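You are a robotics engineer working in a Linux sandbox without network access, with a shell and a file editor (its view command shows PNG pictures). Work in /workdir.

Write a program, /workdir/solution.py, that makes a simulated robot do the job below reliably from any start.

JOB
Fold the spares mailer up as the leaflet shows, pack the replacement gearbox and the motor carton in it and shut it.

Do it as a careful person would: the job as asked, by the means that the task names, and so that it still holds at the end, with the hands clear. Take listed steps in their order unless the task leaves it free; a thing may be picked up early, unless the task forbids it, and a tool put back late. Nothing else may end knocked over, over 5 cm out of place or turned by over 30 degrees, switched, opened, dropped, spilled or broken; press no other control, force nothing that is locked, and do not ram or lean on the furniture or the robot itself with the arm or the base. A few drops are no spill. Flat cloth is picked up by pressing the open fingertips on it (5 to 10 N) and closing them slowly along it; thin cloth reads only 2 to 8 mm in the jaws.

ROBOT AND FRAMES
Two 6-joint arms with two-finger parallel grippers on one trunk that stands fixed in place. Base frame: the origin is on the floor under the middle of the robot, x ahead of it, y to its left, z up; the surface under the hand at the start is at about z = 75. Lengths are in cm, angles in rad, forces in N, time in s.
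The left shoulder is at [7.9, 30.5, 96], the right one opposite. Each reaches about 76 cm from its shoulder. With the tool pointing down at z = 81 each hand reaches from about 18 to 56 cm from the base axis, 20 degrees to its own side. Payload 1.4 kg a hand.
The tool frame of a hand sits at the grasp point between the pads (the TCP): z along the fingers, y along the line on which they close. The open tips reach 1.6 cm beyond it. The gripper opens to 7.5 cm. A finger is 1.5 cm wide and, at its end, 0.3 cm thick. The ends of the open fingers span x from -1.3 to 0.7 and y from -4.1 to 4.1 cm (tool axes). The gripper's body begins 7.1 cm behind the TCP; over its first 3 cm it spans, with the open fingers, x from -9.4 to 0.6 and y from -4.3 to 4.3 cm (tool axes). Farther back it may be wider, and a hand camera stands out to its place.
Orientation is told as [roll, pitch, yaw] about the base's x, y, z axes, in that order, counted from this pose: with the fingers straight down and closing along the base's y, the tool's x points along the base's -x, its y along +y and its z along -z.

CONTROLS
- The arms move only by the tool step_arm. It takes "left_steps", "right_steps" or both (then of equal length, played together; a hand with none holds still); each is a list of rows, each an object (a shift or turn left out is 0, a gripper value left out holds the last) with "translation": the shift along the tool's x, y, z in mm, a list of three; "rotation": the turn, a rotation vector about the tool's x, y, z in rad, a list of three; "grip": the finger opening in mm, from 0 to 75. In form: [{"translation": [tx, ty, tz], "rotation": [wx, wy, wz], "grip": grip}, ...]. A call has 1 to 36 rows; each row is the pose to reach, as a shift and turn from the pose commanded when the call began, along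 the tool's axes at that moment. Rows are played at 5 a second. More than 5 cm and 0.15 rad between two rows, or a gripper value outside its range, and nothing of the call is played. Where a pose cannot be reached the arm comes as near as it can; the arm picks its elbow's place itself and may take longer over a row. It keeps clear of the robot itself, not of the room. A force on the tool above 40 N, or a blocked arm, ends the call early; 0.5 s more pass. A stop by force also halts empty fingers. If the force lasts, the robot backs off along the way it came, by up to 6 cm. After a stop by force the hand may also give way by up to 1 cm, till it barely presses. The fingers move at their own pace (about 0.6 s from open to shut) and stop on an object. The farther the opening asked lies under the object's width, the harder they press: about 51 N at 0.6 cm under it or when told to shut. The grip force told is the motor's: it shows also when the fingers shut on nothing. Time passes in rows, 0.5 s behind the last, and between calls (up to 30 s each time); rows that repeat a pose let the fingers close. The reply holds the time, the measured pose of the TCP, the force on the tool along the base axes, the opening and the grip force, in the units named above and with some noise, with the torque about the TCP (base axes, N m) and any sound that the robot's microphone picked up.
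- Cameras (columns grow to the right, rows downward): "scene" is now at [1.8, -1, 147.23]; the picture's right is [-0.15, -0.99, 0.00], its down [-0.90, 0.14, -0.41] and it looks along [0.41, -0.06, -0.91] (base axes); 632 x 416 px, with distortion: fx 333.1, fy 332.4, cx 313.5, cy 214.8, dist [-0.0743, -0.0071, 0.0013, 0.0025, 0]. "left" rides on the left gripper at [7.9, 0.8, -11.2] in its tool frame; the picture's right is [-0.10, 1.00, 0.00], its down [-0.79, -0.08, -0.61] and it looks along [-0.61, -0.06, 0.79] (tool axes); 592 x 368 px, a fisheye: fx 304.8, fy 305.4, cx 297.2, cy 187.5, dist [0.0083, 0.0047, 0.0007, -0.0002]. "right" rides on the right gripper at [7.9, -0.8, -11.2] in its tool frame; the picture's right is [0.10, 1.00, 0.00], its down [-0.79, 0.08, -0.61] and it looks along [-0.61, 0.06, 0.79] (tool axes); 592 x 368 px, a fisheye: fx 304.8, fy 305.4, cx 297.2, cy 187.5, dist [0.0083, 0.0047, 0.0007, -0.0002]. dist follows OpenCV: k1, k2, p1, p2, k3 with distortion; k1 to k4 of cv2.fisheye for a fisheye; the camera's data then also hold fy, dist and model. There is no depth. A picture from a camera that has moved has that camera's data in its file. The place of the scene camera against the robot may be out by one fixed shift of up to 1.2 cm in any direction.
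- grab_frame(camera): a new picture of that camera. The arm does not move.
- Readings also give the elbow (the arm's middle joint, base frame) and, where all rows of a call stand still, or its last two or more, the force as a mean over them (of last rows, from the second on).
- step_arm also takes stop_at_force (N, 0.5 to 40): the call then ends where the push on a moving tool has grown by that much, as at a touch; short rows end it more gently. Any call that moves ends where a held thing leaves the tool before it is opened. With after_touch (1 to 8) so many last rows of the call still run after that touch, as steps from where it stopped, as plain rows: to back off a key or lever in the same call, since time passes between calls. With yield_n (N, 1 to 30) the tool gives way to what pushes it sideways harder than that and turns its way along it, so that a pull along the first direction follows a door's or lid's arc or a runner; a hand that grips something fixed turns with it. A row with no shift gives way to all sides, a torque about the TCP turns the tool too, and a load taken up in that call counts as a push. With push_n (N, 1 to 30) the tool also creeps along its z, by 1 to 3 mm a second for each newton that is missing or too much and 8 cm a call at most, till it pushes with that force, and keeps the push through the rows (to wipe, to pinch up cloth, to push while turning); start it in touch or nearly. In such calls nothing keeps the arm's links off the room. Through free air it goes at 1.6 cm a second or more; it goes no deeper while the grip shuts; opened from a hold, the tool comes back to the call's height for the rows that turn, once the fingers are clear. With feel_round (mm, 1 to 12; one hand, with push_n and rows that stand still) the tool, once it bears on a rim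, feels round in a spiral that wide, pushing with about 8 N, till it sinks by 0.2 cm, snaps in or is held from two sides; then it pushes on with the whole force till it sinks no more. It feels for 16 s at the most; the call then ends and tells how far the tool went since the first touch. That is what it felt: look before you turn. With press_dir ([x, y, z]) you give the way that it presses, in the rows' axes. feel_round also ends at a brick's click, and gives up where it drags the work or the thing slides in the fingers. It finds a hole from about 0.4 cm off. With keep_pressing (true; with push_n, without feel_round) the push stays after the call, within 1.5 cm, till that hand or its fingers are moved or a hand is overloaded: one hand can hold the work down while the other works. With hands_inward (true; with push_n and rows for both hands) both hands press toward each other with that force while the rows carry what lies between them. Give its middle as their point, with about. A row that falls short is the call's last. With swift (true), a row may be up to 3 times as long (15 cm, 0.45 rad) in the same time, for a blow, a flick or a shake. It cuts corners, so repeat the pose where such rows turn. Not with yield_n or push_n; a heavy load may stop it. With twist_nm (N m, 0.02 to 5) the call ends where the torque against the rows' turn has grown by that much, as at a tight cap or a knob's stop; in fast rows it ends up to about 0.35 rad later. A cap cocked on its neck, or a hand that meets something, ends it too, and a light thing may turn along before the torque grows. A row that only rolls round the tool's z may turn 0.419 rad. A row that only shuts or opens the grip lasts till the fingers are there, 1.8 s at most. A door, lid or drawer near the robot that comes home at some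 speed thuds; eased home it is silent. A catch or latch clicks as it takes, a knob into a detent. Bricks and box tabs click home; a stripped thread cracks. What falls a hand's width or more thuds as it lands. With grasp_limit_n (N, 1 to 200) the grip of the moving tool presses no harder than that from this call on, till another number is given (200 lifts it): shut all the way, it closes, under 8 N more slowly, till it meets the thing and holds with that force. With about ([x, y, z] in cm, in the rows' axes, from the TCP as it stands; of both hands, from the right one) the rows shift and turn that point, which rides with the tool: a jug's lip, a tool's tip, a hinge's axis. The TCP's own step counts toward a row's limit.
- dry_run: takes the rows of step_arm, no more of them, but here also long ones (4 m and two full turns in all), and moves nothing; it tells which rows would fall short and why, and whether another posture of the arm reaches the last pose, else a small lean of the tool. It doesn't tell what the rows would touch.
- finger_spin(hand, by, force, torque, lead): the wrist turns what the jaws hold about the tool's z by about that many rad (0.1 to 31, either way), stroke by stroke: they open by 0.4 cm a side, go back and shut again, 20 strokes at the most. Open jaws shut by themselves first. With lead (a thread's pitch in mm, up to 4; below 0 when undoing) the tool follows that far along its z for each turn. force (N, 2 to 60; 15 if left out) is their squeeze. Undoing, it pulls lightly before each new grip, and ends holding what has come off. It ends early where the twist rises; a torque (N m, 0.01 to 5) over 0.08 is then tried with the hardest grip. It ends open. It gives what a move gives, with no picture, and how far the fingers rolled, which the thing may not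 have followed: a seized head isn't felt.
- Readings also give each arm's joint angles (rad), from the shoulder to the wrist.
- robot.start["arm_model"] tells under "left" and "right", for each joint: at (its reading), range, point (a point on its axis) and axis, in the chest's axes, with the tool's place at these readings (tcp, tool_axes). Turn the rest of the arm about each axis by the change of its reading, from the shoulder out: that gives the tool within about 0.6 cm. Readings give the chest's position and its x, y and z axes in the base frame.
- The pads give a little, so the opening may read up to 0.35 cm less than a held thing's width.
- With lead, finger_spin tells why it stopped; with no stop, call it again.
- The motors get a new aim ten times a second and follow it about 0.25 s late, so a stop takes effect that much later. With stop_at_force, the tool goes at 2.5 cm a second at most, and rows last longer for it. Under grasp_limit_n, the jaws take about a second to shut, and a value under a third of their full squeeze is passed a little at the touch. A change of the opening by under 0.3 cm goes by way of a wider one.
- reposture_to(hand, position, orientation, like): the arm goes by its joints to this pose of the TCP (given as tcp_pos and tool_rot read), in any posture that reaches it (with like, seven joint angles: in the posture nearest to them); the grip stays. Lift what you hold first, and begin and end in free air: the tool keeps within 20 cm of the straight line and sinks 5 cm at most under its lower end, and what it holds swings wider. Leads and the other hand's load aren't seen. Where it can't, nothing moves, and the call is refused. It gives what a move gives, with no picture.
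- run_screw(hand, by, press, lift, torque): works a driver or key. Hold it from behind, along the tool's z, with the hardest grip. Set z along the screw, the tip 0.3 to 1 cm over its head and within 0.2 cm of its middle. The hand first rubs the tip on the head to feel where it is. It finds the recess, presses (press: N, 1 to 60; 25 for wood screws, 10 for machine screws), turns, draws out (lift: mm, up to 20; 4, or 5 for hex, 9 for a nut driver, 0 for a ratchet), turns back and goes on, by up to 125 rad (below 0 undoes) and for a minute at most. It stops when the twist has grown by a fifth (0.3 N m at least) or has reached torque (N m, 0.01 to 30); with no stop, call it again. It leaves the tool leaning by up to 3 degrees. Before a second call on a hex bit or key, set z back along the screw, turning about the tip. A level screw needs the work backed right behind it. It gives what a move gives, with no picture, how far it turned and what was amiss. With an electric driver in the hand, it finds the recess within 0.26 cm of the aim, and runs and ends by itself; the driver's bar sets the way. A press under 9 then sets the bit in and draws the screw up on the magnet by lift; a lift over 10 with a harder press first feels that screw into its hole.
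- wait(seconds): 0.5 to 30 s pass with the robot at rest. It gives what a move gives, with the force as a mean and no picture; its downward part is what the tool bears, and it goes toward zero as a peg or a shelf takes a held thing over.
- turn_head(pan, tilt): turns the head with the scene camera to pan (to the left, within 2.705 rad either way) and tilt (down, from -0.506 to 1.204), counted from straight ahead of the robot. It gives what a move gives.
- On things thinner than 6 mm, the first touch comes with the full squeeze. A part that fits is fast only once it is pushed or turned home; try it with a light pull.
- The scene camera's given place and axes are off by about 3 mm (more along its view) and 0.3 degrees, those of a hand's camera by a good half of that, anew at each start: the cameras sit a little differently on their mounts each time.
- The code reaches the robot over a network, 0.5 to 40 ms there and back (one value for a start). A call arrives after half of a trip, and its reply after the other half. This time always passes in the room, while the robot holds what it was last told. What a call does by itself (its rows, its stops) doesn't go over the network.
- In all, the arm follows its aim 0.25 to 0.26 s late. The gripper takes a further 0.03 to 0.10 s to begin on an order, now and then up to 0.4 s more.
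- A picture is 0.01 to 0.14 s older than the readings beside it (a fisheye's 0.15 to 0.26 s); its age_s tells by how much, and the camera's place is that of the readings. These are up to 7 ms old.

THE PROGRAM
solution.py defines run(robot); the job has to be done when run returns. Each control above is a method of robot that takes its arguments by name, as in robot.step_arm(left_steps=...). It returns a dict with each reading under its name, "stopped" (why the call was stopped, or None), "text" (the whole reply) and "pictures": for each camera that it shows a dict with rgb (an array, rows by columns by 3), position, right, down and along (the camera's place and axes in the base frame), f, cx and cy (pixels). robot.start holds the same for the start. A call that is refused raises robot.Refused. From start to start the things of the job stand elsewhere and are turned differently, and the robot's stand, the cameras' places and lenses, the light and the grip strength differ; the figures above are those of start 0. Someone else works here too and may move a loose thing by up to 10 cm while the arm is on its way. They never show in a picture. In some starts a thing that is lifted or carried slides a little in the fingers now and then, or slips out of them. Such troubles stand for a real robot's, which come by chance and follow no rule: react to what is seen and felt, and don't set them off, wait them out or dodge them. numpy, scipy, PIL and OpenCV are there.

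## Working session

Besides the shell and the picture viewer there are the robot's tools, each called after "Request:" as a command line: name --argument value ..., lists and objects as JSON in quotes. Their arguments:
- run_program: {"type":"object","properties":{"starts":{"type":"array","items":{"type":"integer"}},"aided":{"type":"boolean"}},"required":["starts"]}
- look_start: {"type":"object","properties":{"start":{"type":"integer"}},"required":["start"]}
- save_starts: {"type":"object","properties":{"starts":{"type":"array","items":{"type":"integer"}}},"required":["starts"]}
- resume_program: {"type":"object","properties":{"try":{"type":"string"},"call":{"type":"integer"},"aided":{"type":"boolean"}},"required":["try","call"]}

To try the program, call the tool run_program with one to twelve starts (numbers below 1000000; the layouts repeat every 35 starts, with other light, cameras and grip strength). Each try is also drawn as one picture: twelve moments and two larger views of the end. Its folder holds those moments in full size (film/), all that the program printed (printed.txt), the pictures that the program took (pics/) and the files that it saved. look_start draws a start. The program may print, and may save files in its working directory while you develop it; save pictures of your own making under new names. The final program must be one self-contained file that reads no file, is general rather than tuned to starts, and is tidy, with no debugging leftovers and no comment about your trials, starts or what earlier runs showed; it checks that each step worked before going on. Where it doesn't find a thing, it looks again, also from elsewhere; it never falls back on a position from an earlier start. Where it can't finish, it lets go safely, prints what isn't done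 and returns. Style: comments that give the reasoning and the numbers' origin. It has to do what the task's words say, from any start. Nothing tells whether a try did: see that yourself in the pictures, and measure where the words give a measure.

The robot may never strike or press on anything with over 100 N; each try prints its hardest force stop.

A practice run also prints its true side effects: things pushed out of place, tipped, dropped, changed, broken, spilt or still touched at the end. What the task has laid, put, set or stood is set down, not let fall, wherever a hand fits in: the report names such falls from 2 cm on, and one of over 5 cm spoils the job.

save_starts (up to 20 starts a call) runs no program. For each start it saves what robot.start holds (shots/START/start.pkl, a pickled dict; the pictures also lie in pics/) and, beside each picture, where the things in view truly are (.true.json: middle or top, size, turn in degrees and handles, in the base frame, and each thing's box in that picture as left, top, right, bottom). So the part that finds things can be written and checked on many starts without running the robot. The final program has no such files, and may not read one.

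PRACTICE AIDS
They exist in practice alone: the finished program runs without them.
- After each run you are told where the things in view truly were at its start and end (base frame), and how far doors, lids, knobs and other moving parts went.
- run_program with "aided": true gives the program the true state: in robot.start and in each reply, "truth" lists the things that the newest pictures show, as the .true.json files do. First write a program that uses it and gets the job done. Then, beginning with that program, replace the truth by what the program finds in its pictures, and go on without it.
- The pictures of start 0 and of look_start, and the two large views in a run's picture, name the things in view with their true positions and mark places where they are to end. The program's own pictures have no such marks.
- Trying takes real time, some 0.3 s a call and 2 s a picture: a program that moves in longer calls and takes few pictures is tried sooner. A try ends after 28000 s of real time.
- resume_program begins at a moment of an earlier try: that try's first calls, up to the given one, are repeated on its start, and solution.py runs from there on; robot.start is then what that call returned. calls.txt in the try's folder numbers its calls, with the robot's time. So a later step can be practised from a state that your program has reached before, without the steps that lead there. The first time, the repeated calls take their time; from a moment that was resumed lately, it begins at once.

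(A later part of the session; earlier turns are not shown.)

```bash
cd /workdir && cat src/p2.py
```

```text
# ---------------------------------------------------------------------------------- the mailer

CARD = 0.25                         # the card's thickness, as the jaws read it
HALF_LENGTH, HALF_WIDTH, HEIGHT, LID = 8.83, 4.65, 5.88, 8.97       # from crease to crease, as in cut_blank


def mirrored(half):
    return half + [(-x, y) for x, y in reversed(half)]


def cut_blank():
    """Each panel's parent, a point of its crease, the way it points from there, and its outline.

    Measured on hand camera pictures of the flat blank: x runs along the base, y toward the lid.
    """
    ear = np.array([(8.49, 4.95), (12.2, 5.05), (12.65, 5.4), (12.65, 8.7), (10.3, 10.22), (8.49, 10.3)])
    panels = {
        "base": (None, (0, 0), (1, 0), mirrored([(8.83, -4.65), (8.83, 4.65)])),
        "front wall": ("base", (0, -4.65), (0, -1),
                       mirrored([(8.49, -4.65), (8.49, -10.5), (1.1, -10.5), (0.5, -9.5)])),
        "back wall": ("base", (0, 4.65), (0, 1), mirrored([(8.49, 4.65), (8.49, 10.53)])),
        "lid": ("back wall", (0, 10.53), (0, 1), mirrored([(7.7, 10.53), (7.7, 19.5)])),
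        "tuck flap": ("lid", (0, 19.5), (0, 1),
                      mirrored([(7.25, 19.5), (7.25, 22.65), (7.08, 23.5), (6.6, 24.2), (5.9, 24.68), (5.05, 24.85)]))}
    on_each_side = {
        "front ear": ("front wall", 8.49, ear * [1, -1]),
        "back ear": ("back wall", 8.49, ear),
        "wing": ("lid", 7.7, [(7.7, 10.85), (8.7, 10.9), (10.2, 11.7), (11.5, 12.9), (12.65, 14.6),
                              (12.65, 17.1), (7.7, 18.9)]),
        "outer wall": ("base", 8.83, [(8.83, -4.75), (14.72, -4.75), (14.72, 4.75), (8.83, 4.75)]),
        "wall top": ("outer wall", 14.72, [(14.72, -4.4), (15.41, -4.37), (15.41, 4.37), (14.72, 4.4)]),
        "inner wall": ("wall top", 15.41, [(15.41, -4.37), (21.05, -4.1), (21.05, -1), (21.35, -0.9),
                                           (21.35, 0.9), (21.05, 1), (21.05, 4.1), (15.41, 4.37)])}
    for side in HANDS:              # left and right as the robot sees them when the front wall faces it
        s = -SIGN[side]
        for name, (parent, crease, outline) in on_each_side.items():
            parent = parent if parent in panels else f"{side} {parent}"
            panels[f"{side} {name}"] = (parent, (s * crease, 0), (s, 0), np.array(outline) * [s, 1])
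    return {name: (parent, *(np.insert(np.array(v, float), 2, 0, -1) for v in rest))
            for name, (parent, *rest) in panels.items()}


PANELS = cut_blank()


def fold(place, angle):
    """Each panel's corners and normal, for a mailer at `place` (x, y, yaw) with its creases at `angle`."""
    frames, panels = {None: (about_z(place[2]), np.array([place[0], place[1], TABLE + CARD / 2]))}, {}
    for name, (parent, point, way, outline) in PANELS.items():
        axes, origin = frames[parent]
        bent = axes @ turn(np.radians(angle.get(name, 0)) * np.array([way[1], -way[0], 0]))
        frames[name] = bent, origin + (axes - bent) @ point
        panels[name] = outline @ bent.T + frames[name][1], bent[:, 2]
    return panels


def rim_of_blank():
    """Points 4 mm apart on the flat blank's rim, and the rim's outward normals there."""
    outlines = [outline for *_, outline in PANELS.values()]

    def on_card(point):
        return any(cv2.pointPolygonTest(np.float32(o[:, :2]), tuple(point[:2]), True) > -0.3 for o in outlines)

    rim = []
    for outline in outlines:
        for a, b in zip(outline, np.roll(outline, 1, 0)):
            count, normal = int(np.linalg.norm(b - a) / 0.4), np.cross(unit(b - a), UP)
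            points = [a + (b - a) * (k + 0.5) / count for k in range(count)]
            rim += [(point, n) for point in points for n in (normal, -normal) if not on_card(point + 0.8 * n)]
    return np.array(rim).transpose(1, 0, 2)


RIM, RIM_NORMALS = rim_of_blank()
PARTS = {"gearbox": (11.4, 2.6, 2.1), "motor carton": (5.2, 2.8, 2.0)}      # length, width, height


def footprint(name, place):
    corners = np.array([(1, 1, 0), (1, -1, 0), (-1, -1, 0), (-1, 1, 0)]) * PARTS[name] / 2
    return corners @ about_z(place[2]).T + [place[0], place[1], TABLE]


# ------------------------------------------------------------------------------------- seeing

PER_CM = 4                          # pixels of the map, about what the head camera resolves
CORNER = np.array([-66.0, 0.0])     # y and x of the map's first pixel: y runs along rows, x down columns
MAP_X, MAP_Y = np.mgrid[CORNER[1]:96:1 / PER_CM, CORNER[0]:70:1 / PER_CM]
PANS = (0, 0.45, -0.45)             # the head's turns that between them show the whole table
MISFIT = 60                         # cm2 of card where none should be, or the reverse: a panel's worth


def on_map(points):
    return (np.asarray(points)[..., 1::-1] - CORNER) * PER_CM


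def paint(polygons, shape=MAP_X.shape, fine=1):
    """How much of each pixel the polygons (in pixels) cover, drawn `fine` times finer."""
    canvas = np.zeros((shape[0] * fine, shape[1] * fine), np.uint8)
    for polygon in polygons:
        cv2.fillPoly(canvas, [np.int32(np.round(16 * ((polygon + 0.5) * fine - 0.5)))], 255, shift=4)
    return cv2.resize(canvas, shape[::-1], interpolation=cv2.INTER_AREA) / np.float32(255)


def blur(image, sigma):
    return cv2.GaussianBlur(np.float32(image), (0, 0), sigma)


def distance_from(mask):
    """Each map pixel's distance in cm from the nearest pixel of the mask."""
    return cv2.distanceTransform(np.uint8(~mask), cv2.DIST_L2, 5) / PER_CM


def likeness(image, region, shapes, masks):
    """The correlation of each shape, over its mask, with the image round each pixel of the region."""
    patches = np.lib.stride_tricks.sliding_window_view(np.pad(image, shapes.shape[1] // 2), shapes.shape[1:])
    patches, masks = patches[region].reshape(-1, shapes[0].size), np.float32(masks).reshape(len(shapes), -1)
    shapes = np.array([blur(shape, 1).ravel() for shape in shapes])
    shapes = unit(masks * (shapes - ((shapes * masks).sum(1) / masks.sum(1))[:, None]))
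    return patches @ shapes.T / np.sqrt(patches ** 2 @ masks.T - (patches @ masks.T) ** 2 / masks.sum(1) + 0.05)


def hue_of(rgb):
    return np.log((rgb[..., 0] + 4) / (rgb[..., 2] + 4))


def two_hues(pixels):
    """The hues of the grey table and of the brown card, from pixels that show both."""
    lit = hue_of(pixels[pixels[..., 0] > 0.55 * np.percentile(pixels[..., 0], 90)])
    table, card = np.percentile(lit, [20, 95])
    for _ in range(5):
        split = (table + card) / 2
        table, card = np.median(lit[lit <= split]), np.median(lit[lit >= split])
    return table, max(card, table + 0.2)


class Camera:
    """A picture and the place it was taken from."""

    def __init__(self, picture):
        self.rgb, self.position = np.float32(picture["rgb"]), np.array(picture["position"], float)
        self.axes = turn(turn_of(np.column_stack([picture[axis] for axis in ("right", "down", "along")])))
        self.lens = picture

    def pixels(self, points, shift=np.zeros(6)):
        """Where points appear when the camera is moved and turned by `shift`."""
        x, y, z = np.moveaxis((points - self.position - shift[:3]) @ turn(shift[3:]) @ self.axes, -1, 0)
        k = self.lens["dist"]
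        if self.lens["model"] == "fisheye":
            radius = np.hypot(x, y) + 1e-9
            angle = np.arctan2(radius, z)
            gain = angle * np.polyval([*k[::-1], 1], np.minimum(angle, 1.5) ** 2) / radius
            u, v = x * gain, y * gain
        else:
            x, y = x / np.maximum(z, 1e-3), y / np.maximum(z, 1e-3)
            r2 = np.minimum(x * x + y * y, 2.0)
            gain = np.polyval([k[4], k[1], k[0], 1], r2)
            u = x * gain + 2 * k[2] * x * y + k[3] * (r2 + 2 * x * x)
            v = y * gain + 2 * k[3] * x * y + k[2] * (r2 + 2 * y * y)
        return np.stack([u * self.lens["f"] + self.lens["cx"], v * self.lens["fy"] + self.lens["cy"]], -1)

    def colours(self, x, y, height, place=(0, 0, 0)):
        """The picture's colours at a grid of points, told from a place (x, y, yaw) on the table."""
        points = np.stack(np.broadcast_arrays(x, y, height), -1) @ about_z(place[2]).T + [*place[:2], TABLE]
        return cv2.remap(self.rgb, np.float32(self.pixels(points)), None, cv2.INTER_LINEAR)

    def overhead(self, height=0.0):
        """The picture as a map of the plane at `height` over the table."""
        return self.colours(MAP_X, MAP_Y, height)

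    def cast(self, points, height=0.0):
        """Where points show on that map."""
        rays = points - self.position
        return on_map(self.position + rays * (TABLE + height - self.position[2]) / np.minimum(rays[..., 2:], -5))


class Calibration:
    """How each hand's true pose differs from its readings, learnt from its camera's views of the blank.

    The difference is taken as a sum of small causes, each scaled to its usual size: zero errors
    of the joints, the mounts of the gripper and of the shoulder, and sag under the links' weight.
    """
    CAUSES = 21

    def __init__(self):
        self.mean = {hand: np.zeros(self.CAUSES) for hand in HANDS}
        self.spread = {hand: np.eye(self.CAUSES) for hand in HANDS}

    @staticmethod
    def effects(hand, q, point=None):
        """How each cause shifts (cm) and turns (rad) a point of the hand, the fingertips if none is given."""
        tip, axes, places, spins = forward(hand, q)
        point = tip if point is None else point

        def turning(about, through):
            return np.radians(np.vstack([np.cross(about, point - through).T, about.T]))

        # The links' weights (N) and middles, and from them the torque (N m) on each joint.
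        weights = np.array([14.4, 9.6, 4.6, 3.9, 6.9])
        middles = np.vstack([(places[1:5] + places[2:6]) / 2, tip + axes @ [-4.4, 0, -10.3]])
        load = [weights[j - 1:] @ np.cross(UP, middles[j - 1:] - places[j]) @ spins[j] / 100 for j in range(1, 5)]
        joints, still = turning(spins, places), np.zeros((3, 3))
        return np.hstack([1.5 * joints, 0.15 * np.vstack([axes, still]), 0.3 * turning(axes.T, tip),
                          np.vstack([np.eye(3), still]), turning(np.eye(3)[:2], places[0]),
                          joints[:, 1:5] * (np.array(load) - [7, 5, 0.5, 0]) * [0.1, 0.1, 0.5, 0.5]])

    def __call__(self, hand, q):
        return self.effects(hand, q) @ self.mean[hand]

    def correct(self, hand, q, camera):
        shift = self.effects(hand, q, camera.position) @ self.mean[hand]
        camera.position, camera.axes = camera.position + shift[:3], turn(shift[3:]) @ camera.axes

    def learn(self, hand, q, camera, place, scatter):
        """Take in one view of the flat blank at `place`; tells whether its rim was found."""
        effects, spread = self.effects(hand, q, camera.position), self.spread[hand]
        self.correct(hand, q, camera)
        # What the causes leave unexplained in a single view: about 1 mm and 0.2 degrees.
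        doubt = effects @ spread @ effects.T + (scatter * np.diag([0.08] * 3 + [0.0035] * 3)) ** 2
        shift, noise, found = self.fit_rim(camera, place, 4 * doubt)
        surprise = shift @ np.linalg.solve(doubt + noise, shift)
        if found < 70 or surprise > 60:             # under 28 cm of rim, or ten times the surprise to expect
            return False
        gain = spread @ effects.T @ np.linalg.inv(doubt + noise)
        self.mean[hand] = self.mean[hand] + gain @ shift
        self.spread[hand] = spread - gain @ effects @ spread
        return True

    @staticmethod
    def fit_rim(camera, place, doubt):
        """The camera's shift that lays the rim on the card's edges, its covariance, and how many points fit."""
        rgb = blur(camera.rgb, 0.8)
        light = rgb.sum(-1) / np.percentile(rgb.sum(-1), 90)
        hues = two_hues(rgb)
        brown = (hue_of(rgb) - hues[0]) / (hues[1] - hues[0])
        card = np.float32(brown * light / np.median(light[brown > min(0.6, np.percentile(brown, 99))]))
        square = np.ones((9, 9), np.uint8)
        fingers = cv2.dilate(cv2.erode(np.uint8(light < 0.42), square), square, iterations=2)
        points = RIM @ about_z(place[2]).T + [place[0], place[1], TABLE + CARD]
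        outward = RIM_NORMALS @ about_z(place[2]).T
        shift, prior = np.zeros(6), np.linalg.inv(doubt)
        for reach in (60, 45, 30, 20, 12, 8, 5, 4, 4):      # pixels; 6 degrees are 32 of them
            seen = camera.pixels(points, shift)
            normal = unit(camera.pixels(points + 0.05 * np.cross(UP, outward), shift) - seen) @ [[0, 1], [-1, 0]]
            steps = np.arange(-reach - 1.5, reach + 1.6, 0.5)
            line = np.float32(seen[:, None] + steps[:, None] * normal[:, None])
            value = cv2.remap(card, line, None, cv2.INTER_LINEAR)
            hidden = cv2.remap(fingers, line, None, cv2.INTER_NEAREST, borderValue=1) > 0
            drop = np.where(hidden[:, :-6] | hidden[:, 6:], 0, value[:, :-6] - value[:, 6:]).clip(1e-3)
            steps = steps[3:-3]
            nearest = steps[(drop.clip(0, 0.8) * (1 - 0.4 * abs(steps) / reach)).argmax(1)]
            drop *= abs(steps - nearest[:, None]) <= 3
            edge = seen + normal * ((drop ** 4) @ steps / (drop ** 4).sum(1))[:, None]
            clear, scatter = drop.max(1) > 0.3, max(0.7, reach / 5)
            for _ in range(3):
                misses = np.array([((camera.pixels(points, shift + 1e-4 * step) - edge) * normal).sum(1)
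                                   for step in np.eye(7, 6, -1)])
                slopes = (misses[1:] - misses[0]) / 1e-4
                weight = clear / (scatter ** 2 + misses[0] ** 2) / 4        # neighbours err alike
                knowledge = slopes * weight @ slopes.T + prior
                shift = shift - np.linalg.solve(knowledge, slopes * weight @ misses[0] + prior @ shift)
        return shift, np.linalg.inv(knowledge), np.sum(clear & (abs(misses[0]) < 1))


class Eyes:
    """Follows the mailer with the head camera: its `place` and each crease's `angle` in degrees."""

    def __init__(self, arms):
        self.arms, self.place, self.angle = arms, None, dict.fromkeys(PANELS, 0.0)
        self.pan = self.contrast = None
        self.rise = 0.0                                 # how much higher the camera is than it says
        self.backdrop = np.zeros(MAP_X.shape, bool)     # other brown things, such as the leaflet's drawings

    def grab(self, camera):
        return Camera(self.arms.robot.grab_frame(camera=camera)["pictures"][camera])

    def from_hand(self, hand):
        camera = self.grab(hand)
        self.arms.error.correct(hand, self.arms.joints(hand), camera)
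        return camera

    def snap(self, pan=0):
        if pan != self.pan:
            self.arms.call("turn_head", pan=pan, tilt=1.06)         # this tilt centres the working place
            self.pan = pan
        self.camera = self.grab("scene")
        self.camera.position[2] += self.rise
        self.develop()

    def develop(self):
        """Sort the map's pixels into card, not card, and those that tell nothing."""
        self.rgb = blur(self.camera.overhead(), 0.6)
        middle = (abs(MAP_X - 42) < 18) & (abs(MAP_Y) < 35)
        self.light = self.rgb[..., 1] / np.percentile(self.rgb[middle, 1], 80)
        hue, (table, card) = hue_of(self.rgb), two_hues(self.rgb[middle])
        self.contrast = self.contrast or card - table       # learnt once, while the blank is flat and well lit
        brown = (hue - np.median(hue[middle & (self.light > 0.6) & (hue < table + self.contrast / 2)])) / self.contrast
        self.card = np.clip(1.6 * brown - 0.3, 0, 1)
        self.hidden = self.robot_mask() | (MAP_X < PLATE[0] + 2)
        covered = self.hidden | (distance_from((self.light < 0.3) & (brown < 0.4)) < 0.6)
        _, patch, sizes, _ = cv2.connectedComponentsWithStats(np.uint8(~covered & (self.card < 0.5)))
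        covered |= sizes[patch, cv2.CC_STAT_AREA] < 25 * PER_CM ** 2         # such as the carton in the box
        self.telling = np.where(self.card > 0.5, ~self.backdrop & (MAP_X > PLATE[0]), ~covered)

    def robot_mask(self):
        """The map's pixels that the arms may hide, from hulls a little wider than their parts."""
        cube = np.array(list(np.ndindex(2, 2, 2))) * 2 - 1
        ball = np.vstack([unit(cube), np.eye(3), -np.eye(3)])
        parts = []
        for hand in HANDS:
            tip, _, places, spins = forward(hand, self.arms.joints(hand))
            pose = self.arms.pose(hand)
            jaw = pose.grip / 2

            def on_tool(*points):
                return [pose.tip + pose.axes @ (np.array([x, s * y, z]) - TIP) for x, y, z in points for s in (1, -1)]

            joints = places + pose.tip - tip
            parts += [(joints[1:3], 8), (joints[2:4], 7), (joints[3:5], 5.5),
                      ([joints[4] + WRIST_MOTOR * SIGN[hand] * spins[4]], 6),
                      (on_tool(WRIST_IN_TOOL, (-4.4, 0, -10)), 5),
                      (on_tool((0.7, jaw, 1.3), (-0.4, jaw, 1.3), (0.7, jaw + 2.3, -6), (-7.5, jaw + 2.3, -5.2)), 1),
                      (on_tool((0.6, 4.9, -7), (-9.4, 4.9, -7), (0.6, 4.9, -10), (-9.4, 4.9, -10)), 1.2),
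                      (on_tool((0, 0.5, -9.5), (8.3, 0.8, -12)), 2), (on_tool((8.3, 0.8, -12)), 3.2)]
        return paint([cv2.convexHull(np.float32(self.camera.cast(np.vstack([p + radius * ball for p in points]))))
                      for points, radius in parts]) > 0

    def outline(self, place, angle):
        """Both faces of every panel as polygons on the map."""
        return [self.camera.cast(corners + face * normal) for corners, normal in fold(place, angle).values()
                for face in (-CARD / 2, CARD / 2)]

    def fit(self, place, angle, leeway):
        """Lay the mailer's outline on the card pixels; gives the cost, the place and the angles.

        The creases in `leeway` may differ from `angle` by about so many degrees.
        """
        names = list(leeway)
        reach = np.vstack(self.outline(place, angle) + self.outline(place, self.angle))
        low = np.int32(np.clip(reach.min(0) - 6 * PER_CM, 0, np.array(MAP_X.shape[::-1]) - 2))
        high = np.int32(np.maximum(reach.max(0) + 6 * PER_CM, low + 2))
        window = np.s_[low[1]:high[1], low[0]:high[0]]
        card, telling = self.card[window], self.telling[window]

        def miss(values, sigma):
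            polygons = self.outline(values[:3], {**angle, **dict(zip(names, values[3:]))})
            return blur((paint([p - low for p in polygons], card.shape, 3) - card) * telling, sigma).ravel()

        values = expected = np.array([*place, *(angle[name] for name in names)], float)
        prior = (PER_CM / np.array([6, 6, 0.5, *leeway.values()])) ** 2
        nudges = np.array([0.12, 0.12, 0.01] + [1.5] * len(names))
        for sigma in (5, 5, 5, 5, 2.5, 2.5, 2.5, 1, 1, 1):
            now = miss(values, sigma)
            nudges = -nudges                                # one-sided slopes err less when they alternate
            slopes = np.array([miss(values + step, sigma) - now for step in np.diag(nudges)]) / nudges[:, None]
            step = np.linalg.solve(slopes @ slopes.T + np.diag(prior), slopes @ now + prior * (values - expected))
            values = values - np.clip(step, -15 * abs(nudges), 15 * abs(nudges))
        cost = np.sum(miss(values, 1) ** 2) + prior @ (values - expected) ** 2
        return cost / PER_CM ** 2, values[:3], {**angle, **dict(zip(names, values[3:]))}

    def search(self, near, angle):
        """The likeliest places of the mailer on the whole table, one for each sixth of a turn."""
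        evidence = np.float32((2 * self.card - 1) * self.telling)
        evidence[(MAP_X > 78) | (abs(MAP_Y) > 52)] = -0.5           # beyond the table's free part
        evidence, found = np.pad(evidence, 60), []
        for yaw in np.radians(np.arange(0, 360, 6)):
            polygons = self.outline([*near[:2], yaw], angle)
            low, high = np.vstack(polygons).min(0), np.vstack(polygons).max(0)
            shape = paint([p - low + 8 for p in polygons], tuple(np.int32(high - low)[::-1] + 16))
            shape = 2 * shape - (blur(shape, 3) > 0.02)             # with a margin that should be bare
            _, score, _, at = cv2.minMaxLoc(cv2.matchTemplate(evidence, shape, cv2.TM_CCORR))
            found.append((score, *(near[:2] + (at - low - 52)[::-1] / PER_CM), yaw))
        return [np.array(best[1:]) for best in sorted((max(found[k:k + 10]) for k in range(0, 60, 10)), reverse=True)]

    def find_blank(self):
        """Find the flat blank, and from its size on the map the head camera's true height."""
        for pan in PANS:
            self.snap(pan)
            fits = [self.fit(place, self.angle, {}) for place in self.search([40, 0], self.angle)[:2]]
            cost, self.place, _ = min(fits, key=lambda fit: fit[0])
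            if cost < 2 * MISFIT:
                break
        else:
            raise Failed("the flat mailer is not to be seen")
        told, rises, costs = self.camera.position[2] - self.rise, (-2, -1, 0, 1, 2), []
        for rise in rises:
            self.camera.position[2] = told + rise
            self.develop()
            costs.append(self.fit(self.place, self.angle, {})[0])
        curve = np.polyfit(rises, costs, 2)
        self.rise = np.clip(-curve[1] / (2 * max(curve[0], 1e-3)), -1.8, 1.8)
        self.camera.position[2] = told + self.rise
        self.develop()
        self.place = self.fit(self.place, self.angle, {})[1]
        blank = distance_from(paint(self.outline(self.place, self.angle)) > 0)
        self.backdrop = distance_from((self.card > 0.5) & (blank > 1.5)) < 0.6

    def find_rack(self):
        """The near corner of the rack's blue post, which stands 3 cm beside the table, or None."""
        red, green, blue = np.moveaxis(self.rgb, -1, 0)
        post = distance_from((blue < 1.7 * red + 8) | (blue < 1.3 * green) | (MAP_Y > -30)) > 0.7
        return (MAP_X[post].min() + 3.5, MAP_Y[post].max() - 2.5) if post.sum() > 5 * PER_CM ** 2 else None

    def look(self, hoped=None):
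        """Follow the mailer; `hoped` holds the angles that the creases just worked on should have."""
        self.snap()
        hoped = hoped or {}
        leeway = {name: 15 if name in hoped else 5 for name in PANELS if name in hoped or abs(self.angle[name]) > 0}
        guesses = [{name: angle + share * (hoped.get(name, angle) - angle) for name, angle in self.angle.items()}
                   for share in ((1, 0.5, 0) if hoped else (0,))]
        fits = [self.fit(self.place, angle, leeway) for angle in guesses]
        if min(fit[0] for fit in fits) > MISFIT / 2:        # it may have been moved
            fits += [self.fit(place, angle, leeway) for angle in guesses[::2]
                     for place in self.search(self.place, angle)[:2]]
        # A crease that the hands hide fits at any angle, so the other guesses must be better by some cm2.
        cost, place, angle = min(fits, key=lambda fit: fit[0] + 3 * (fit is not fits[0]))
        if cost > MISFIT:
            raise Failed("the mailer doesn't look as it should")
        self.place, self.angle = np.array([*place[:2], self.place[2] + wrap(place[2] - self.place[2])]), angle

    def find_part(self, name, camera=None, near=None, radius=12):
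        """Where a part lies (x, y, yaw), or None: in the head's last picture, or `near` a place in a hand's."""
        length, width, height = PARTS[name]
        dark = name == "gearbox"
        rgb = (camera or self.camera).overhead(height / 2 if dark else height)
        if camera is None:
            region, slant = (MAP_X < 72) & (abs(MAP_Y) < 62) & ~self.hidden, np.array([0.5, 0])
        else:
            region = np.hypot(MAP_X - near[0], MAP_Y - near[1]) < radius
            slant = (near[:2] - camera.position[:2]) / (camera.position[2] - TABLE)
        red, green, blue = np.moveaxis(np.float32(rgb / (np.percentile(rgb[region], 85, axis=0) + 1)), -1, 0)
        half = int(length / 2 + 2.35) * PER_CM
        yaws = np.radians(np.arange(0, 180 if dark else 360, 3))[:, None, None]
        x, y = np.mgrid[-half:half + 1, -half:half + 1] / PER_CM
        along, across = x * np.cos(yaws) + y * np.sin(yaws), y * np.cos(yaws) - x * np.sin(yaws)
        if dark:                        # black all over, so seen aslant its sides add to its outline
            length = length + height * abs(slant[0] * np.cos(yaws) + slant[1] * np.sin(yaws))
            width = width + height * abs(slant[1] * np.cos(yaws) - slant[0] * np.sin(yaws))
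        outside = np.maximum(abs(along) - length / 2, abs(across) - width / 2)
        if dark:
            red = cv2.morphologyEx(red, cv2.MORPH_OPEN, np.ones((5, 5)))            # wipes out its glints
            wide = cv2.morphologyEx(red, cv2.MORPH_CLOSE, np.ones((19, 19)))        # keeps only wider dark things
            red = np.clip(1 + red - wide, 0.45, 1)
            region &= blur(red, 2) < 0.65
            scores = likeness(red, region, outside > 0, outside < 1.4)
        else:                           # white, with a blue band across one end and blue letters along its middle
            tint = np.clip((blue - np.maximum(red, green)) / (blue + 0.3), 0, 0.25)
            band, letters = along < 0.75 - length / 2, (abs(along - 0.3) < 1.9) & (abs(across) < 0.3)
            region &= (distance_from(blur(tint, 1) > 0.12) < 2.8) & (blur(green, 3) > 0.4)
            scores = (likeness(red, region, (outside < 0) * (1 - 3 * band - letters), outside < 1.4)
                      + likeness(tint, region, (outside < 0) * (2 * band + letters), outside < 1.4)) / 2
        if scores.max(initial=0) < (0.7 if dark else 0.66):
            return None
        pixel, yaw = np.unravel_index(scores.argmax(), scores.shape)
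        return np.array([MAP_X[region][pixel], MAP_Y[region][pixel], yaws.flat[yaw]])

    def offset_in_box(self, name, raised=0.0):
        """How far a part in the open box, or `raised` over it, is to the left of its middle, or None."""
        length, _, height = PARTS[name]
        x, y = np.mgrid[-11:11.01:1 / PER_CM, -5:4.3:1 / PER_CM]
        table = np.percentile(self.rgb[(abs(MAP_X - 42) < 18) & (abs(MAP_Y) < 35)], 80, axis=0)
        light = blur(self.camera.colours(x, y, CARD + height + raised, self.place), 0.8) / table
        if name != "gearbox":           # nothing else in the box is both bright and not brown
            white = (light[..., 2] > np.maximum(0.8 * light[..., 0], 0.33)) & (abs(x) < 7.7) & (y > -3)
            return -np.mean(x[white]) if white.sum() > 5 * PER_CM ** 2 else None
        # The fingers may hide the gearbox's middle, so look for its ends: steps to black, a length apart.
        shade = cv2.blur(np.log(np.clip(light[..., 0], 0.15, 0.45)), (3, 1))
        step, span = shade[4:] - shade[:-4], round(length * PER_CM)
        first, last = (-step).max(1)[:-span].clip(0), step.max(1)[span:].clip(0)
        both = first * last
        return -(x[2 + both.argmax(), 0] + length / 2) if both.max() > 0.1 else None

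    def lid_height(self, hand):
        """How high the card stands at the front wall, for a hand that looks across the box from behind."""
        camera = self.from_hand(hand)
        x, z = np.mgrid[-2:2:0.2, 3:12:0.1]
        brown = np.median(hue_of(camera.colours(x, -HALF_WIDTH, z, self.place)), 0) > np.mean(two_hues(camera.rgb))
        return z[0, -1 if brown.all() else brown.argmin()]

    def free_table(self, parts):
        """The map's pixels where the table holds nothing but the blank and the parts at the given places."""
        plain = (abs(self.light - blur(self.light, 4)) < 0.07) & (self.light > 0.5) & (self.card < 0.5)
        edge = MAP_X[(plain[:, abs(MAP_Y[0]) < 36].mean(1) > 0.25).argmax(), 0]
        ours = self.outline(self.place, self.angle) + [on_map(footprint(*part)) for part in parts.items()]
        free = (plain | (distance_from(paint(ours) > 0) < 2.5)) & (MAP_X >= edge)
        # Narrow gaps are cut off: through them the table's colour runs on into the leaflet's.
        patches = cv2.connectedComponents(np.uint8(distance_from(~free) > 2))[1]
        column, row = np.int32(on_map(self.place))
        return distance_from(patches == patches[row, column]) < 2
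```

```bash
cd /workdir && sed -n 1,420p src/p3.py
```

```text
# ------------------------------------------------------------------------------------ the job

FACING = -np.pi / 2                 # the mailer's yaw when its front wall faces the robot
SIDEWAYS = np.pi                    # and when its lid is on the right


class Side:
    """Poses for one hand, told along the mailer's edges from the middle of its base.

    u runs toward the hand's own side, v toward the robot and z up from the table, so the
    same numbers serve both hands.
    """

    def __init__(self, hand, place):
        axes = about_z(wrap(place[2], np.pi / 2))
        self.origin = np.array([place[0], place[1], TABLE])
        self.u, self.v = SIGN[hand] * axes[:, 1], -axes[:, 0]

    def lean(self, out=0.0, back=0.0, spin=0.0):
        """At rest the fingers point down and close along u, with the camera toward the robot.

        `spin` turns the camera toward the hand's own side, then the wrist leans `back` toward
        the robot and `out` to its own side.
        """
        plane = sind(out) * self.u + cosd(out) * UP
        across = cosd(out) * self.u - sind(out) * UP
        along = -(cosd(back) * plane + sind(back) * self.v)
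        return tool_axes(along, cosd(spin) * (cosd(back) * self.v - sind(back) * plane) + sind(spin) * across)

    def __call__(self, u, v, z, out=0.0, back=0.0, grip=0.0, spin=0.0):
        return Pose(self.origin + u * self.u + v * self.v + z * UP, self.lean(out, back, spin), grip)


class Crease:
    """A crease through `point`, whose flap points along `flat` at 0 degrees and along `square` at 90."""

    def __init__(self, point, flat, square):
        self.point, self.flat, self.square = point, flat, square

    def along(self, angle):
        return cosd(angle) * self.flat + sind(angle) * self.square

    def at(self, angle, radius):
        return self.point + radius * self.along(angle)

    def polar(self, point):
        a, b = (point - self.point) @ self.flat, (point - self.point) @ self.square
        return (np.degrees(np.arctan2(b, a)) + 90) % 360 - 90, np.hypot(a, b)


def tool_axes(fingers, camera):
    """The tool's axes from the way the fingers point and the side that the camera is on."""
    return np.column_stack([camera, np.cross(fingers, camera), fingers])


def between(table, value):
    """The rest of a table's row where its first column has `value`."""
    table = np.array(table, float)
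    return [np.interp(value, table[:, 0], column) for column in table[:, 1:].T]


class Job:
    """The steps. In each, `w` gives poses for the hand that works and `h` for the one that holds.

    The fingertips' places follow from the panels' sizes. The leans are those that keep the gripper's
    body, which reaches 9.4 cm to the side away from the camera, clear of the card and the table. The
    forces follow from the creases, which give at about 1.4 N cm for each cm of their length.
    """

    def __init__(self, robot):
        self.arms = Arms(robot, Calibration())
        self.eyes, self.move = Eyes(self.arms), self.arms.move
        self.holder = None              # the hand that pinches the front wall
        self.taken_from = None          # the pose in which a part was last gripped
        self.free = self.busy = None    # maps of the bare table, and of the room that the folding needs

    def stages(self):
        """The steps in the leaflet's order: what each does, how, and the angles that it should leave."""
        yield "find the mailer", self.survey, {}
        yield "lay the blank square", self.square_up, {}
        yield "raise the long walls", self.long_walls, {"front wall": 85, "back wall": 82, "lid": 5}
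        first = self.lid_hand()
        yield "turn the box to the robot", partial(self.hold, first), {}
        for hand in (first, OTHER[first]):
            yield f"fold the {hand} ears", partial(self.ears, hand), {f"{hand} front ear": 87, f"{hand} back ear": 87}
            yield f"roll the {hand} wall", partial(self.side_wall, hand), self.rolled(hand)
            yield f"fold the {hand} wing", partial(self.wing, hand), {f"{hand} wing": 94}
        for name in PARTS:
            yield f"pack the {name}", partial(self.pack, name), {}
        yield "see that the gearbox still lies clear of the wings", partial(self.pack, "gearbox"), {}
        yield "fold the tuck flap", self.fold_tuck, {"tuck flap": 50, "lid": 0}
        yield "lower the lid", self.lower_lid, {"lid": 35, "tuck flap": 54}
        yield "shut the lid", self.shut, {"lid": 92, "tuck flap": 88}

    def insist(self, step, hoped):
        """Try a step until it has felt right and the head camera shows the creases near their angles."""
        for _ in range(4):
            try:
                step()
                return self.check(hoped)
            except (Failed, self.arms.robot.Refused) as error:
                trouble = str(error)
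            self.withdraw()
            if self.eyes.place is not None:
                self.eyes.look(hoped)
        raise Failed(trouble)

    def check(self, hoped):
        self.eyes.look(hoped)
        for name, angle in hoped.items():
            if self.eyes.angle[name] < angle - 16:      # the camera tells an angle to within about 10 degrees
                raise Failed(f"the {name} stays at {self.eyes.angle[name]:.0f} degrees")

    # ---- skills that several steps share

    def side(self, hand):
        return Side(hand, self.eyes.place)

    def lid_hand(self):
        return "left" if self.eyes.place is None or np.cos(self.eyes.place[2]) > 0 else "right"

    def middle(self, yaw=FACING):
        """Where both arms reach all round the box, 40 to 41.5 cm ahead by their own readings."""
        off = sum(self.arms.error(hand, inverse(hand, [38, 0, TABLE + 3], TOOL_DOWN)[0]) for hand in HANDS) / 2
        return np.array([*off[:2], yaw]) + ([41.5, self.shy_of_rack(46), 0] if yaw == FACING else [40, -1, 0])

    def way_to_middle(self, yaw=FACING):
        """The shift and the turn that would bring the mailer there."""
        way = self.middle(yaw) - self.eyes.place
        return np.array([*way[:2], wrap(way[2])])

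    def shy_of_rack(self, reach):
        """How far to the left to work for a right wrist that goes out by `reach`, and up to 53 cm ahead."""
        return np.clip(self.arms.rack[1] + reach, 0, reach - 43.5) if self.arms.rack[0] < 53 else 0

    def height(self, hand):
        return self.arms.pose(hand).tip[2] - TABLE

    def holds_card(self, hand):
        return CARD / 2 < self.arms.width(hand) < 1.7 * CARD

    def holds_part(self, hand):
        return self.arms.aim[hand].grip == 0 and 1.6 < self.arms.width(hand) < 3.2

    def bearing(self, hand, force=(0, 0, 0)):
        """The pose that exerts `force` where the fingertips are now."""
        return Pose(self.arms.pose(hand).tip, self.arms.aim[hand].axes, self.arms.aim[hand].grip, force)

    @staticmethod
    def press(pin, force=15):
        return [pin.raised(1.6), pin.raised(1.2), pin, pin.pushing(-force / 2 * UP), pin.pushing(-force * UP)]

    def lift_off(self, hand, by=2):
        pose = self.arms.aim[hand].pushing(0)
        return [pose, pose.raised(by)]

    def pinch(self, hand, pose):
        self.move({hand: pose}, 5, settle=2)
        if not self.holds_card(hand):
            raise Failed("the fingers have missed a flap")

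    def park(self, *hands):
        """Take the hands out of the head camera's view: high rather than far out, where the rack may be."""
        axes = turn([0, -np.radians(30), 0]) @ TOOL_DOWN
        self.move({hand: self.arms.sweep(hand, Pose([29, 36 * SIGN[hand], TABLE + 27], axes))
                   for hand in hands or HANDS}, 22)

    def withdraw(self):
        """Put down or let go of whatever is held, and draw both hands clear."""
        self.holder = None
        self.move({hand: self.bearing(hand) for hand in HANDS}, 8)
        for hand in HANDS:
            pose = self.arms.aim[hand]
            if self.holds_part(hand) and self.taken_from is not None:
                self.move({hand: pose.raised(max(9 - self.height(hand), 0))}, 10)
                self.put_down(hand, self.taken_from, 9)
            elif self.height(hand) < 25:
                if self.arms.width(hand) > CARD / 2:
                    pose = pose.gripping(min(self.arms.width(hand) + 1.5, 7.5))
                self.move({hand: [pose] * 3 + [pose.backed(7)]}, 10)
            self.move({hand: self.arms.aim[hand].raised(max(23 - self.height(hand), 0))})     # over the open lid
        self.park()

    def crank(self, hand, crease, way, force, inward=0.0, step=20):
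        """Push a flap round its crease, each step from where the finger has got to.

        `way` lists angles up to the goal, each with the finger's radius and the hand's lean there.
        The flap gives at about `force`; a share of that is sent `inward`, against the finger's drift
        toward the flap's edge.
        """
        side, goal = self.side(hand), way[-1][0]
        for _ in range(int(240 / step)):
            angle, reach = crease.polar(self.arms.pose(hand).tip)
            push = self.arms.exerted(hand) @ crease.along(angle + 90)
            if angle > goal - 3 or push > 1.5 * force + 3:
                break
            push = np.clip(push, 0.4 * force, 1.4 * force)
            path = []
            for a in np.linspace(angle, min(angle + step, goal), 3)[1:]:
                radius, *lean = between(way, a)
                path.append(Pose(crease.at(a, reach + np.clip(1.5 * (radius - reach), -0.9, 0.9)), side.lean(*lean), 0,
                                 push * crease.along(a + 90) - inward * min(push, force) * crease.along(a)))
            self.move({hand: path}, 15)
        if angle < goal - 25:
            raise Failed("a flap doesn't give way")

    def uncrank(self, hand, crease, way, rest):
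        """The poses that let a flap spring back to `rest` behind the finger, so that it doesn't fling the box."""
        angle, reach = crease.polar(self.arms.pose(hand).tip)
        return [Pose(crease.at(a, reach), self.side(hand).lean(*between(way, a)[1:]))
                for a in np.linspace(angle, rest, 6)[1:]]

    def way_to_front(self, hand, grasp):
        """From beside the box to over the front wall; round the lid's near end if that stands in between."""
        h = Side(hand, self.eyes.place * [1, 1, 0])
        if abs(wrap(self.eyes.place[2] - FACING)) < 0.4:
            return [h(18, 4, 11, 30, 20), grasp.backed(6)]
        return [h(23, 9, 18, 20, 10), h(12, 12, 24, 0, 25), grasp.backed(14), grasp.backed(6)]

    def hold(self, hand, yaw=FACING):
        """Have a hand hold the box down by its front wall, in the table's middle and turned to `yaw`."""
        for _ in range(6):
            place, goal = self.eyes.place, self.eyes.place + self.way_to_middle(yaw)
            if self.holder != hand or not self.holds_card(hand):
                self.let_go()
                for out in (34, 12):    # the lesser lean is for where the camera would meet the robot's plate
                    grasp = Side(hand, (0, 0, 0))(3.5, HALF_WIDTH + 0.25, 3.8, out, 3, 3.5, 90)
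                    grasp = grasp.carried((0, 0, FACING), place)
                    if self.arms.room(hand, grasp) > 0.1:
                        break
                self.move({hand: self.way_to_front(hand, grasp)})
                self.move({hand: grasp}, 12)
                self.move({hand: grasp.gripping(0)}, settle=1)
                self.holder = hand
            elif np.any(abs(goal - place) > [3, 3, 0.17]):
                grasp = self.arms.aim[hand]
                self.move({hand: [grasp.carried(place, there) for there in np.linspace(place, goal, 5)]}, settle=2)
                self.eyes.place = goal
            else:
                return self.move({hand: self.arms.aim[hand].pushing(-12 * UP)}, 8)
            self.eyes.look()
        raise Failed("the box could not be taken by its front wall")

    def let_go(self):
        hand, self.holder = self.holder, None
        if hand:
            grasp = self.arms.aim[hand].pushing(0)
            self.move({hand: grasp}, 8)
            self.move({hand: grasp.gripping(3.5)}, settle=1)
            self.move({hand: self.way_to_front(hand, grasp.gripping(3.5))[::-1]})

    # ---- getting ready

    def survey(self):
        self.park()
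        self.eyes.find_blank()
        self.arms.rack = self.eyes.find_rack() or self.arms.rack
        # From well above the table, as the hands may still be some centimetres from where they are read.
        self.calibrate([(24, 4, 18, 0, 0, 70), (20, 0, 13, 20, 15, 45), (17, 3, 12, 10, 0, 95)], 3)

    def square_up(self):
        station = self.clear_table()
        for slack in [1] * 5 + [2] * 4:
            if np.all(abs(self.eyes.place - station) / slack < [1.5, 2.2, 0.12]):
                break
            self.slide_blank(station)
        else:
            raise Failed("the blank doesn't slide into place")
        # Once more, in poses like those of the folding.
        self.calibrate([(23, 1, 6, 0, 0, 15), (11, 2, 6, 0, 25, 0), (11, 3, 6, 35, 5, 85), (12, 0, 6, 30, 38, 0),
                        (14, -5, 6, 45, 25, 0), (12, 2, 6, 58, 10, 0)], 1)

    def calibrate(self, views, scatter):
        """Learn the arms' errors from the hands' views of the flat blank."""
        place, seen = self.eyes.place, []
        middle = [np.clip(place[0], 38, 43), 0, 0]
        for u, v, z, out, back, spin in views:
            self.move({hand: Side(hand, middle)(u, v, z, out, back, 7.5, spin) for hand in HANDS}, settle=2)
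            seen += [(hand, self.arms.joints(hand), self.eyes.grab(hand)) for hand in HANDS]
        self.park()
        self.eyes.look()
        if np.linalg.norm((self.eyes.place - place) * [1, 1, 20]) > 0.5:
            raise Failed("the blank was moved while the hands looked at it")
        taught = [view[0] for view in seen if self.arms.error.learn(*view, place, scatter)]
        if min(map(taught.count, HANDS)) < len(views) / 2:
            raise Failed("the hands' cameras don't find the blank's edges")

    def clear_table(self):
        """Choose where the long walls are raised, and move the parts out of the way; gives that place."""
        for _ in range(7):
            self.eyes.look()
            parts = {name: self.locate(name) for name in PARTS}
            start, far = self.eyes.place, self.middle()[0]
            self.free = self.eyes.free_table(parts)
            # The blank reaches 21.4 cm toward the leaflet, and its base must lie on the table.
            depth = MAP_X[self.free[:, abs(MAP_Y[0]) < 10].mean(1) > 0.7, 0]
            yaw = start[2] - wrap(start[2], np.pi)
            x = max(np.clip(depth[-1] - 24.5, far - 7.5, far), depth[0] + 4.5)
            y = self.shy_of_rack(48.5) if np.cos(yaw) < 0 else 0
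            # It sweeps the table as it is slid and turned, and the hands come in low from both sides.
            swept = [part for place in np.linspace(start, (x, y, yaw), 7) for part in self.eyes.outline(place, {})]
            self.busy = distance_from(paint(swept) > 0) < 1.5
            self.busy |= np.hypot(MAP_X - np.clip(MAP_X, x, far), MAP_Y - y / 2) < 23 + y / 2
            self.busy |= (MAP_X > x - 6) & (MAP_X < far + 7) & (abs(MAP_Y - y / 2 - 3 * np.cos(yaw)) < 37)
            in_way = [name for name, place in parts.items()
                      if self.busy[paint([on_map(footprint(name, place))]) > 0].any() or not self.handy(place)]
            if not in_way:
                return np.array([x, y, yaw])
            self.set_aside(in_way[0], parts[in_way[0]])
        raise Failed("the parts stay in the way")

    def slide_blank(self, goal):
        """Slide the flat blank toward the place `goal` with a fingertip of each hand."""
        place = self.eyes.place
        # The fingertips slip on the card, so they go further round than it should.
        end = np.array([goal[0], goal[1], place[2] + np.clip(1.25 * (goal[2] - place[2]), -1.2, 1.2)])
        spots = np.mgrid[-18:19:2, -8:23:2, :1].reshape(3, -1).T
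        nearest = np.linalg.norm(spots[:, None] - RIM, axis=2).argmin(1)
        spots = spots[((RIM[nearest] - spots) * RIM_NORMALS[nearest]).sum(1) > 1.6]
        way = np.linspace(place, end, 5)
        tracks = np.array([spots @ about_z(yaw).T + [x, y, TABLE + 0.3] for x, y, yaw in way])
        # The pair of spots must stay side by side, within easy reach, and over the table.
        too_near = (np.maximum(way[:, :1] - 5, 27) - tracks[..., 0]).max(0).clip(0)
        left, right = ((np.hypot(tracks[..., 0] - SHOULDER[0], tracks[..., 1] - SIGN[hand] * SHOULDER[1]).max(0)
                        - 46).clip(0) + 2 * too_near for hand in HANDS)
        apart = (tracks[:, :, None, 1] - tracks[:, None, :, 1]).min(0)
        off_middle = np.linalg.norm((spots[:, None] + spots) / 2 - [0, 4, 0], axis=2)
        cost = left[:, None] + right + 9 * (15 - apart).clip(0) - 0.3 * apart.clip(0, 22) + 0.2 * off_middle
        paths = {}
        for hand, spot in zip(HANDS, np.unravel_index(cost.argmin(), cost.shape)):
            outward = (tracks[2, spot] - SHOULDER * [1, SIGN[hand], 1]) * [1, 1, 0]
            for lean in (5, -12, 12, 19, 26, 33):
                axes = turn(np.radians(lean) * np.cross(unit(outward), UP)) @ TOOL_DOWN
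                paths[hand] = [Pose(tip, axes) for tip in tracks[:, spot]]
                if all(self.arms.room(hand, p) > 0.1 for pose in paths[hand]
                       for p in (pose.pushing(-8 * UP), pose.raised(5))):
                    break
        self.move({hand: [path[0].raised(5)] + self.press(path[0], 8) for hand, path in paths.items()})
        self.move({hand: [b.raised(self.height(hand) - 0.3).pushing(4 * unit(b.tip - a.tip) - 8 * UP)
                          for a, b in zip(path, path[1:])] for hand, path in paths.items()}, 5)
        self.move({hand: [self.bearing(hand, -2 * UP), self.bearing(hand).raised(5)] for hand in HANDS})
        self.park()
        self.eyes.look()

    # ---- the long walls: the lid lies toward one hand, the front wall toward the other

    def long_walls(self):
        rear = self.lid_hand()
        self.move({hand: self.side(hand)(20, 2, 23, 20, 10) for hand in HANDS})
        if self.eyes.angle["lid"] + self.eyes.angle["back wall"] < 11:
            self.kink_lid(rear, OTHER[rear])
        self.front_wall(OTHER[rear], rear)
        self.back_wall(rear, OTHER[rear])

    def kink_lid(self, work, hold):
        """No finger gets under flat card, so lift the lid by friction on its edge until its crease takes a set."""
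        w, h = self.side(work), self.side(hold)
        length, butt = 20.2, 6.5        # from the base to the tuck flap's edge, and the push on that edge
        crease = Crease(w(HALF_WIDTH, 0, 0).tip, w.u, UP)
        edge, beside = w(HALF_WIDTH + length + 0.1, 0, 0), w(HALF_WIDTH + length + 1.1, 0, 0)
        self.move({hold: [h(2, 0, 8, 15, 10)] + self.press(h(0, 0, 0.3, 15, 10)), work: w(27, 0, 6)})
        pin = self.arms.aim[hold]
        self.move({work: beside.raised(1.5)}, settle=1)
        self.move({work: [beside, beside.pushing(-4 * UP)] + [edge.pushing(-4 * UP - f * w.u) for f in (3, butt + 1)],
                   hold: [pin] * 3 + [pin.pushing(pin.force + butt / 2 * w.u)]}, 8)
        for _ in range(7):
            angle, reach = crease.polar(self.arms.pose(work).tip)
            if angle > 35 or reach < length - 1.8:      # far enough, or the finger has slipped off
                break
            a = min(angle + 14, 39.5)
            force = 1.2 * crease.along(a + 90) - butt * crease.along(a)
            self.move({work: Pose(crease.at(a, reach), edge.axes, 0, force)}, 6)
        down = [Pose(crease.at(max(angle - 12, 2), reach), edge.axes, 0, -3 * w.u),
                Pose(crease.at(max(angle - 20, 2), reach + 0.3), edge.axes)]
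        self.move({work: down + [w(HALF_WIDTH + length + 1.5, 0, 3, 10)], hold: pin}, 10)
        if angle < 25:
            raise Failed("the finger slips off the blank's edge")

    def front_wall(self, work, hold):
        """Bend the front wall right over; the finger stays on it, and so holds the blank down."""
        w, h = self.side(work), self.side(hold)
        self.move({work: self.lift_off(work, 3) + [w(13, 2.5, 3, 45, 10)],
                   hold: [h(26, 2, 11, 20, 10), h(16, 2.5, 11, 25, 10), h(12, 2.5, 3, 25, 10)]})
        # A press on the kinked lid rocks the blank's front end off the table.
        self.move({hold: self.press(h(12, 2.5, 0.4, 25, 10), 4)})
        self.move({work: [w(12, 2.5, 1.5, 45, 10), w(9.1, 2.5, 1.2, 45, 10)]}, 10)
        self.move({hold: self.lift_off(hold, 5) + [h(3, 2.5, 4, 45, 10)] + self.press(h(2, 2.5, 0.3, 45, 10))})
        self.crank(work, Crease(w(HALF_WIDTH, 2.5, 0).tip, w.u, UP), [(30, 4.6, 45, 10), (146, 4.6, 48, 10)], 6.5, 0.1)
        self.move({work: self.bearing(work, -14 * UP - 5.5 * w.u)}, 8)
        self.check({"front wall": 140, "lid": 12, "tuck flap": 2, "back wall": 2})

    def back_wall(self, work, hold):
        w = self.side(work)
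        self.move({work: self.lift_off(work) + [w(10, 2.5, 11, 45, 10), w(27, 2, 9, 55, 10), w(26.5, 2, 1, 55, 10),
                                                w(23, 2, 1, 55, 10), w(18, 2, 1.8, 55, 10)]})
        # First by the lid, which opens a gap under the wall itself; then by the wall.
        crease = Crease(w(HALF_WIDTH, 2, 0).tip, w.u, UP)
        self.crank(work, crease, [(20, 13.5, 55, 10), (50, 13, 62, 10), (90, 12.5, 55, 10)], 2)
        self.move({work: [w(9.5, 2, 12.5, 58, 10), w(15, 2, 11, 62, 10), w(19.5, 2, 7, 64, 10),
                          w(19, 2, 1.8, 66, 10), w(12, 2, 1.2, 66, 10)]})
        self.move({work: w(9.2, 2, 1.1, 66, 10)}, 7)
        way = [(30, 4.8, 66, 10), (90, 4.8, 60, 10), (126, 4.7, 52, 10), (152, 4.7, 42, 10)]
        self.crank(work, crease, way[:3], 7.5)
        self.eyes.look({"back wall": 130, "lid": 3})
        # From here on this finger holds the blank down, and the other hand must make room for the lid.
        h = self.side(hold)
        front = Crease(h(HALF_WIDTH, 2.5, 0).tip, h.u, UP)
        back = self.uncrank(hold, front, [(100, 0, 58, 10), (140, 0, 48, 10)], 93)
        self.move({hold: [pose.pushing(-2 * h.u) for pose in back], work: self.bearing(work, -3.8 * w.u - 5 * UP)}, 8)
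        self.eyes.look({"front wall": 105, "back wall": 130})
        w = self.side(work)
        crease = Crease(w(HALF_WIDTH, 2, 0).tip, w.u, UP)
        self.crank(work, crease, way, 11, 0.1)
        self.move({work: self.bearing(work, -16 * UP - 7 * w.u)}, 8)
        self.arms.wait(20)              # a held crease goes on setting, with a time constant of 7 s
        self.move({work: self.uncrank(work, crease, way, 70) + [w(16, 2, 3, 62, 10), w(24, 4, 8, 50, 10)],
                   hold: back[-1:] * 5 + [h(11, 2.5, 5, 55, 10), h(18, 4, 9, 30, 10)]}, 10)
```

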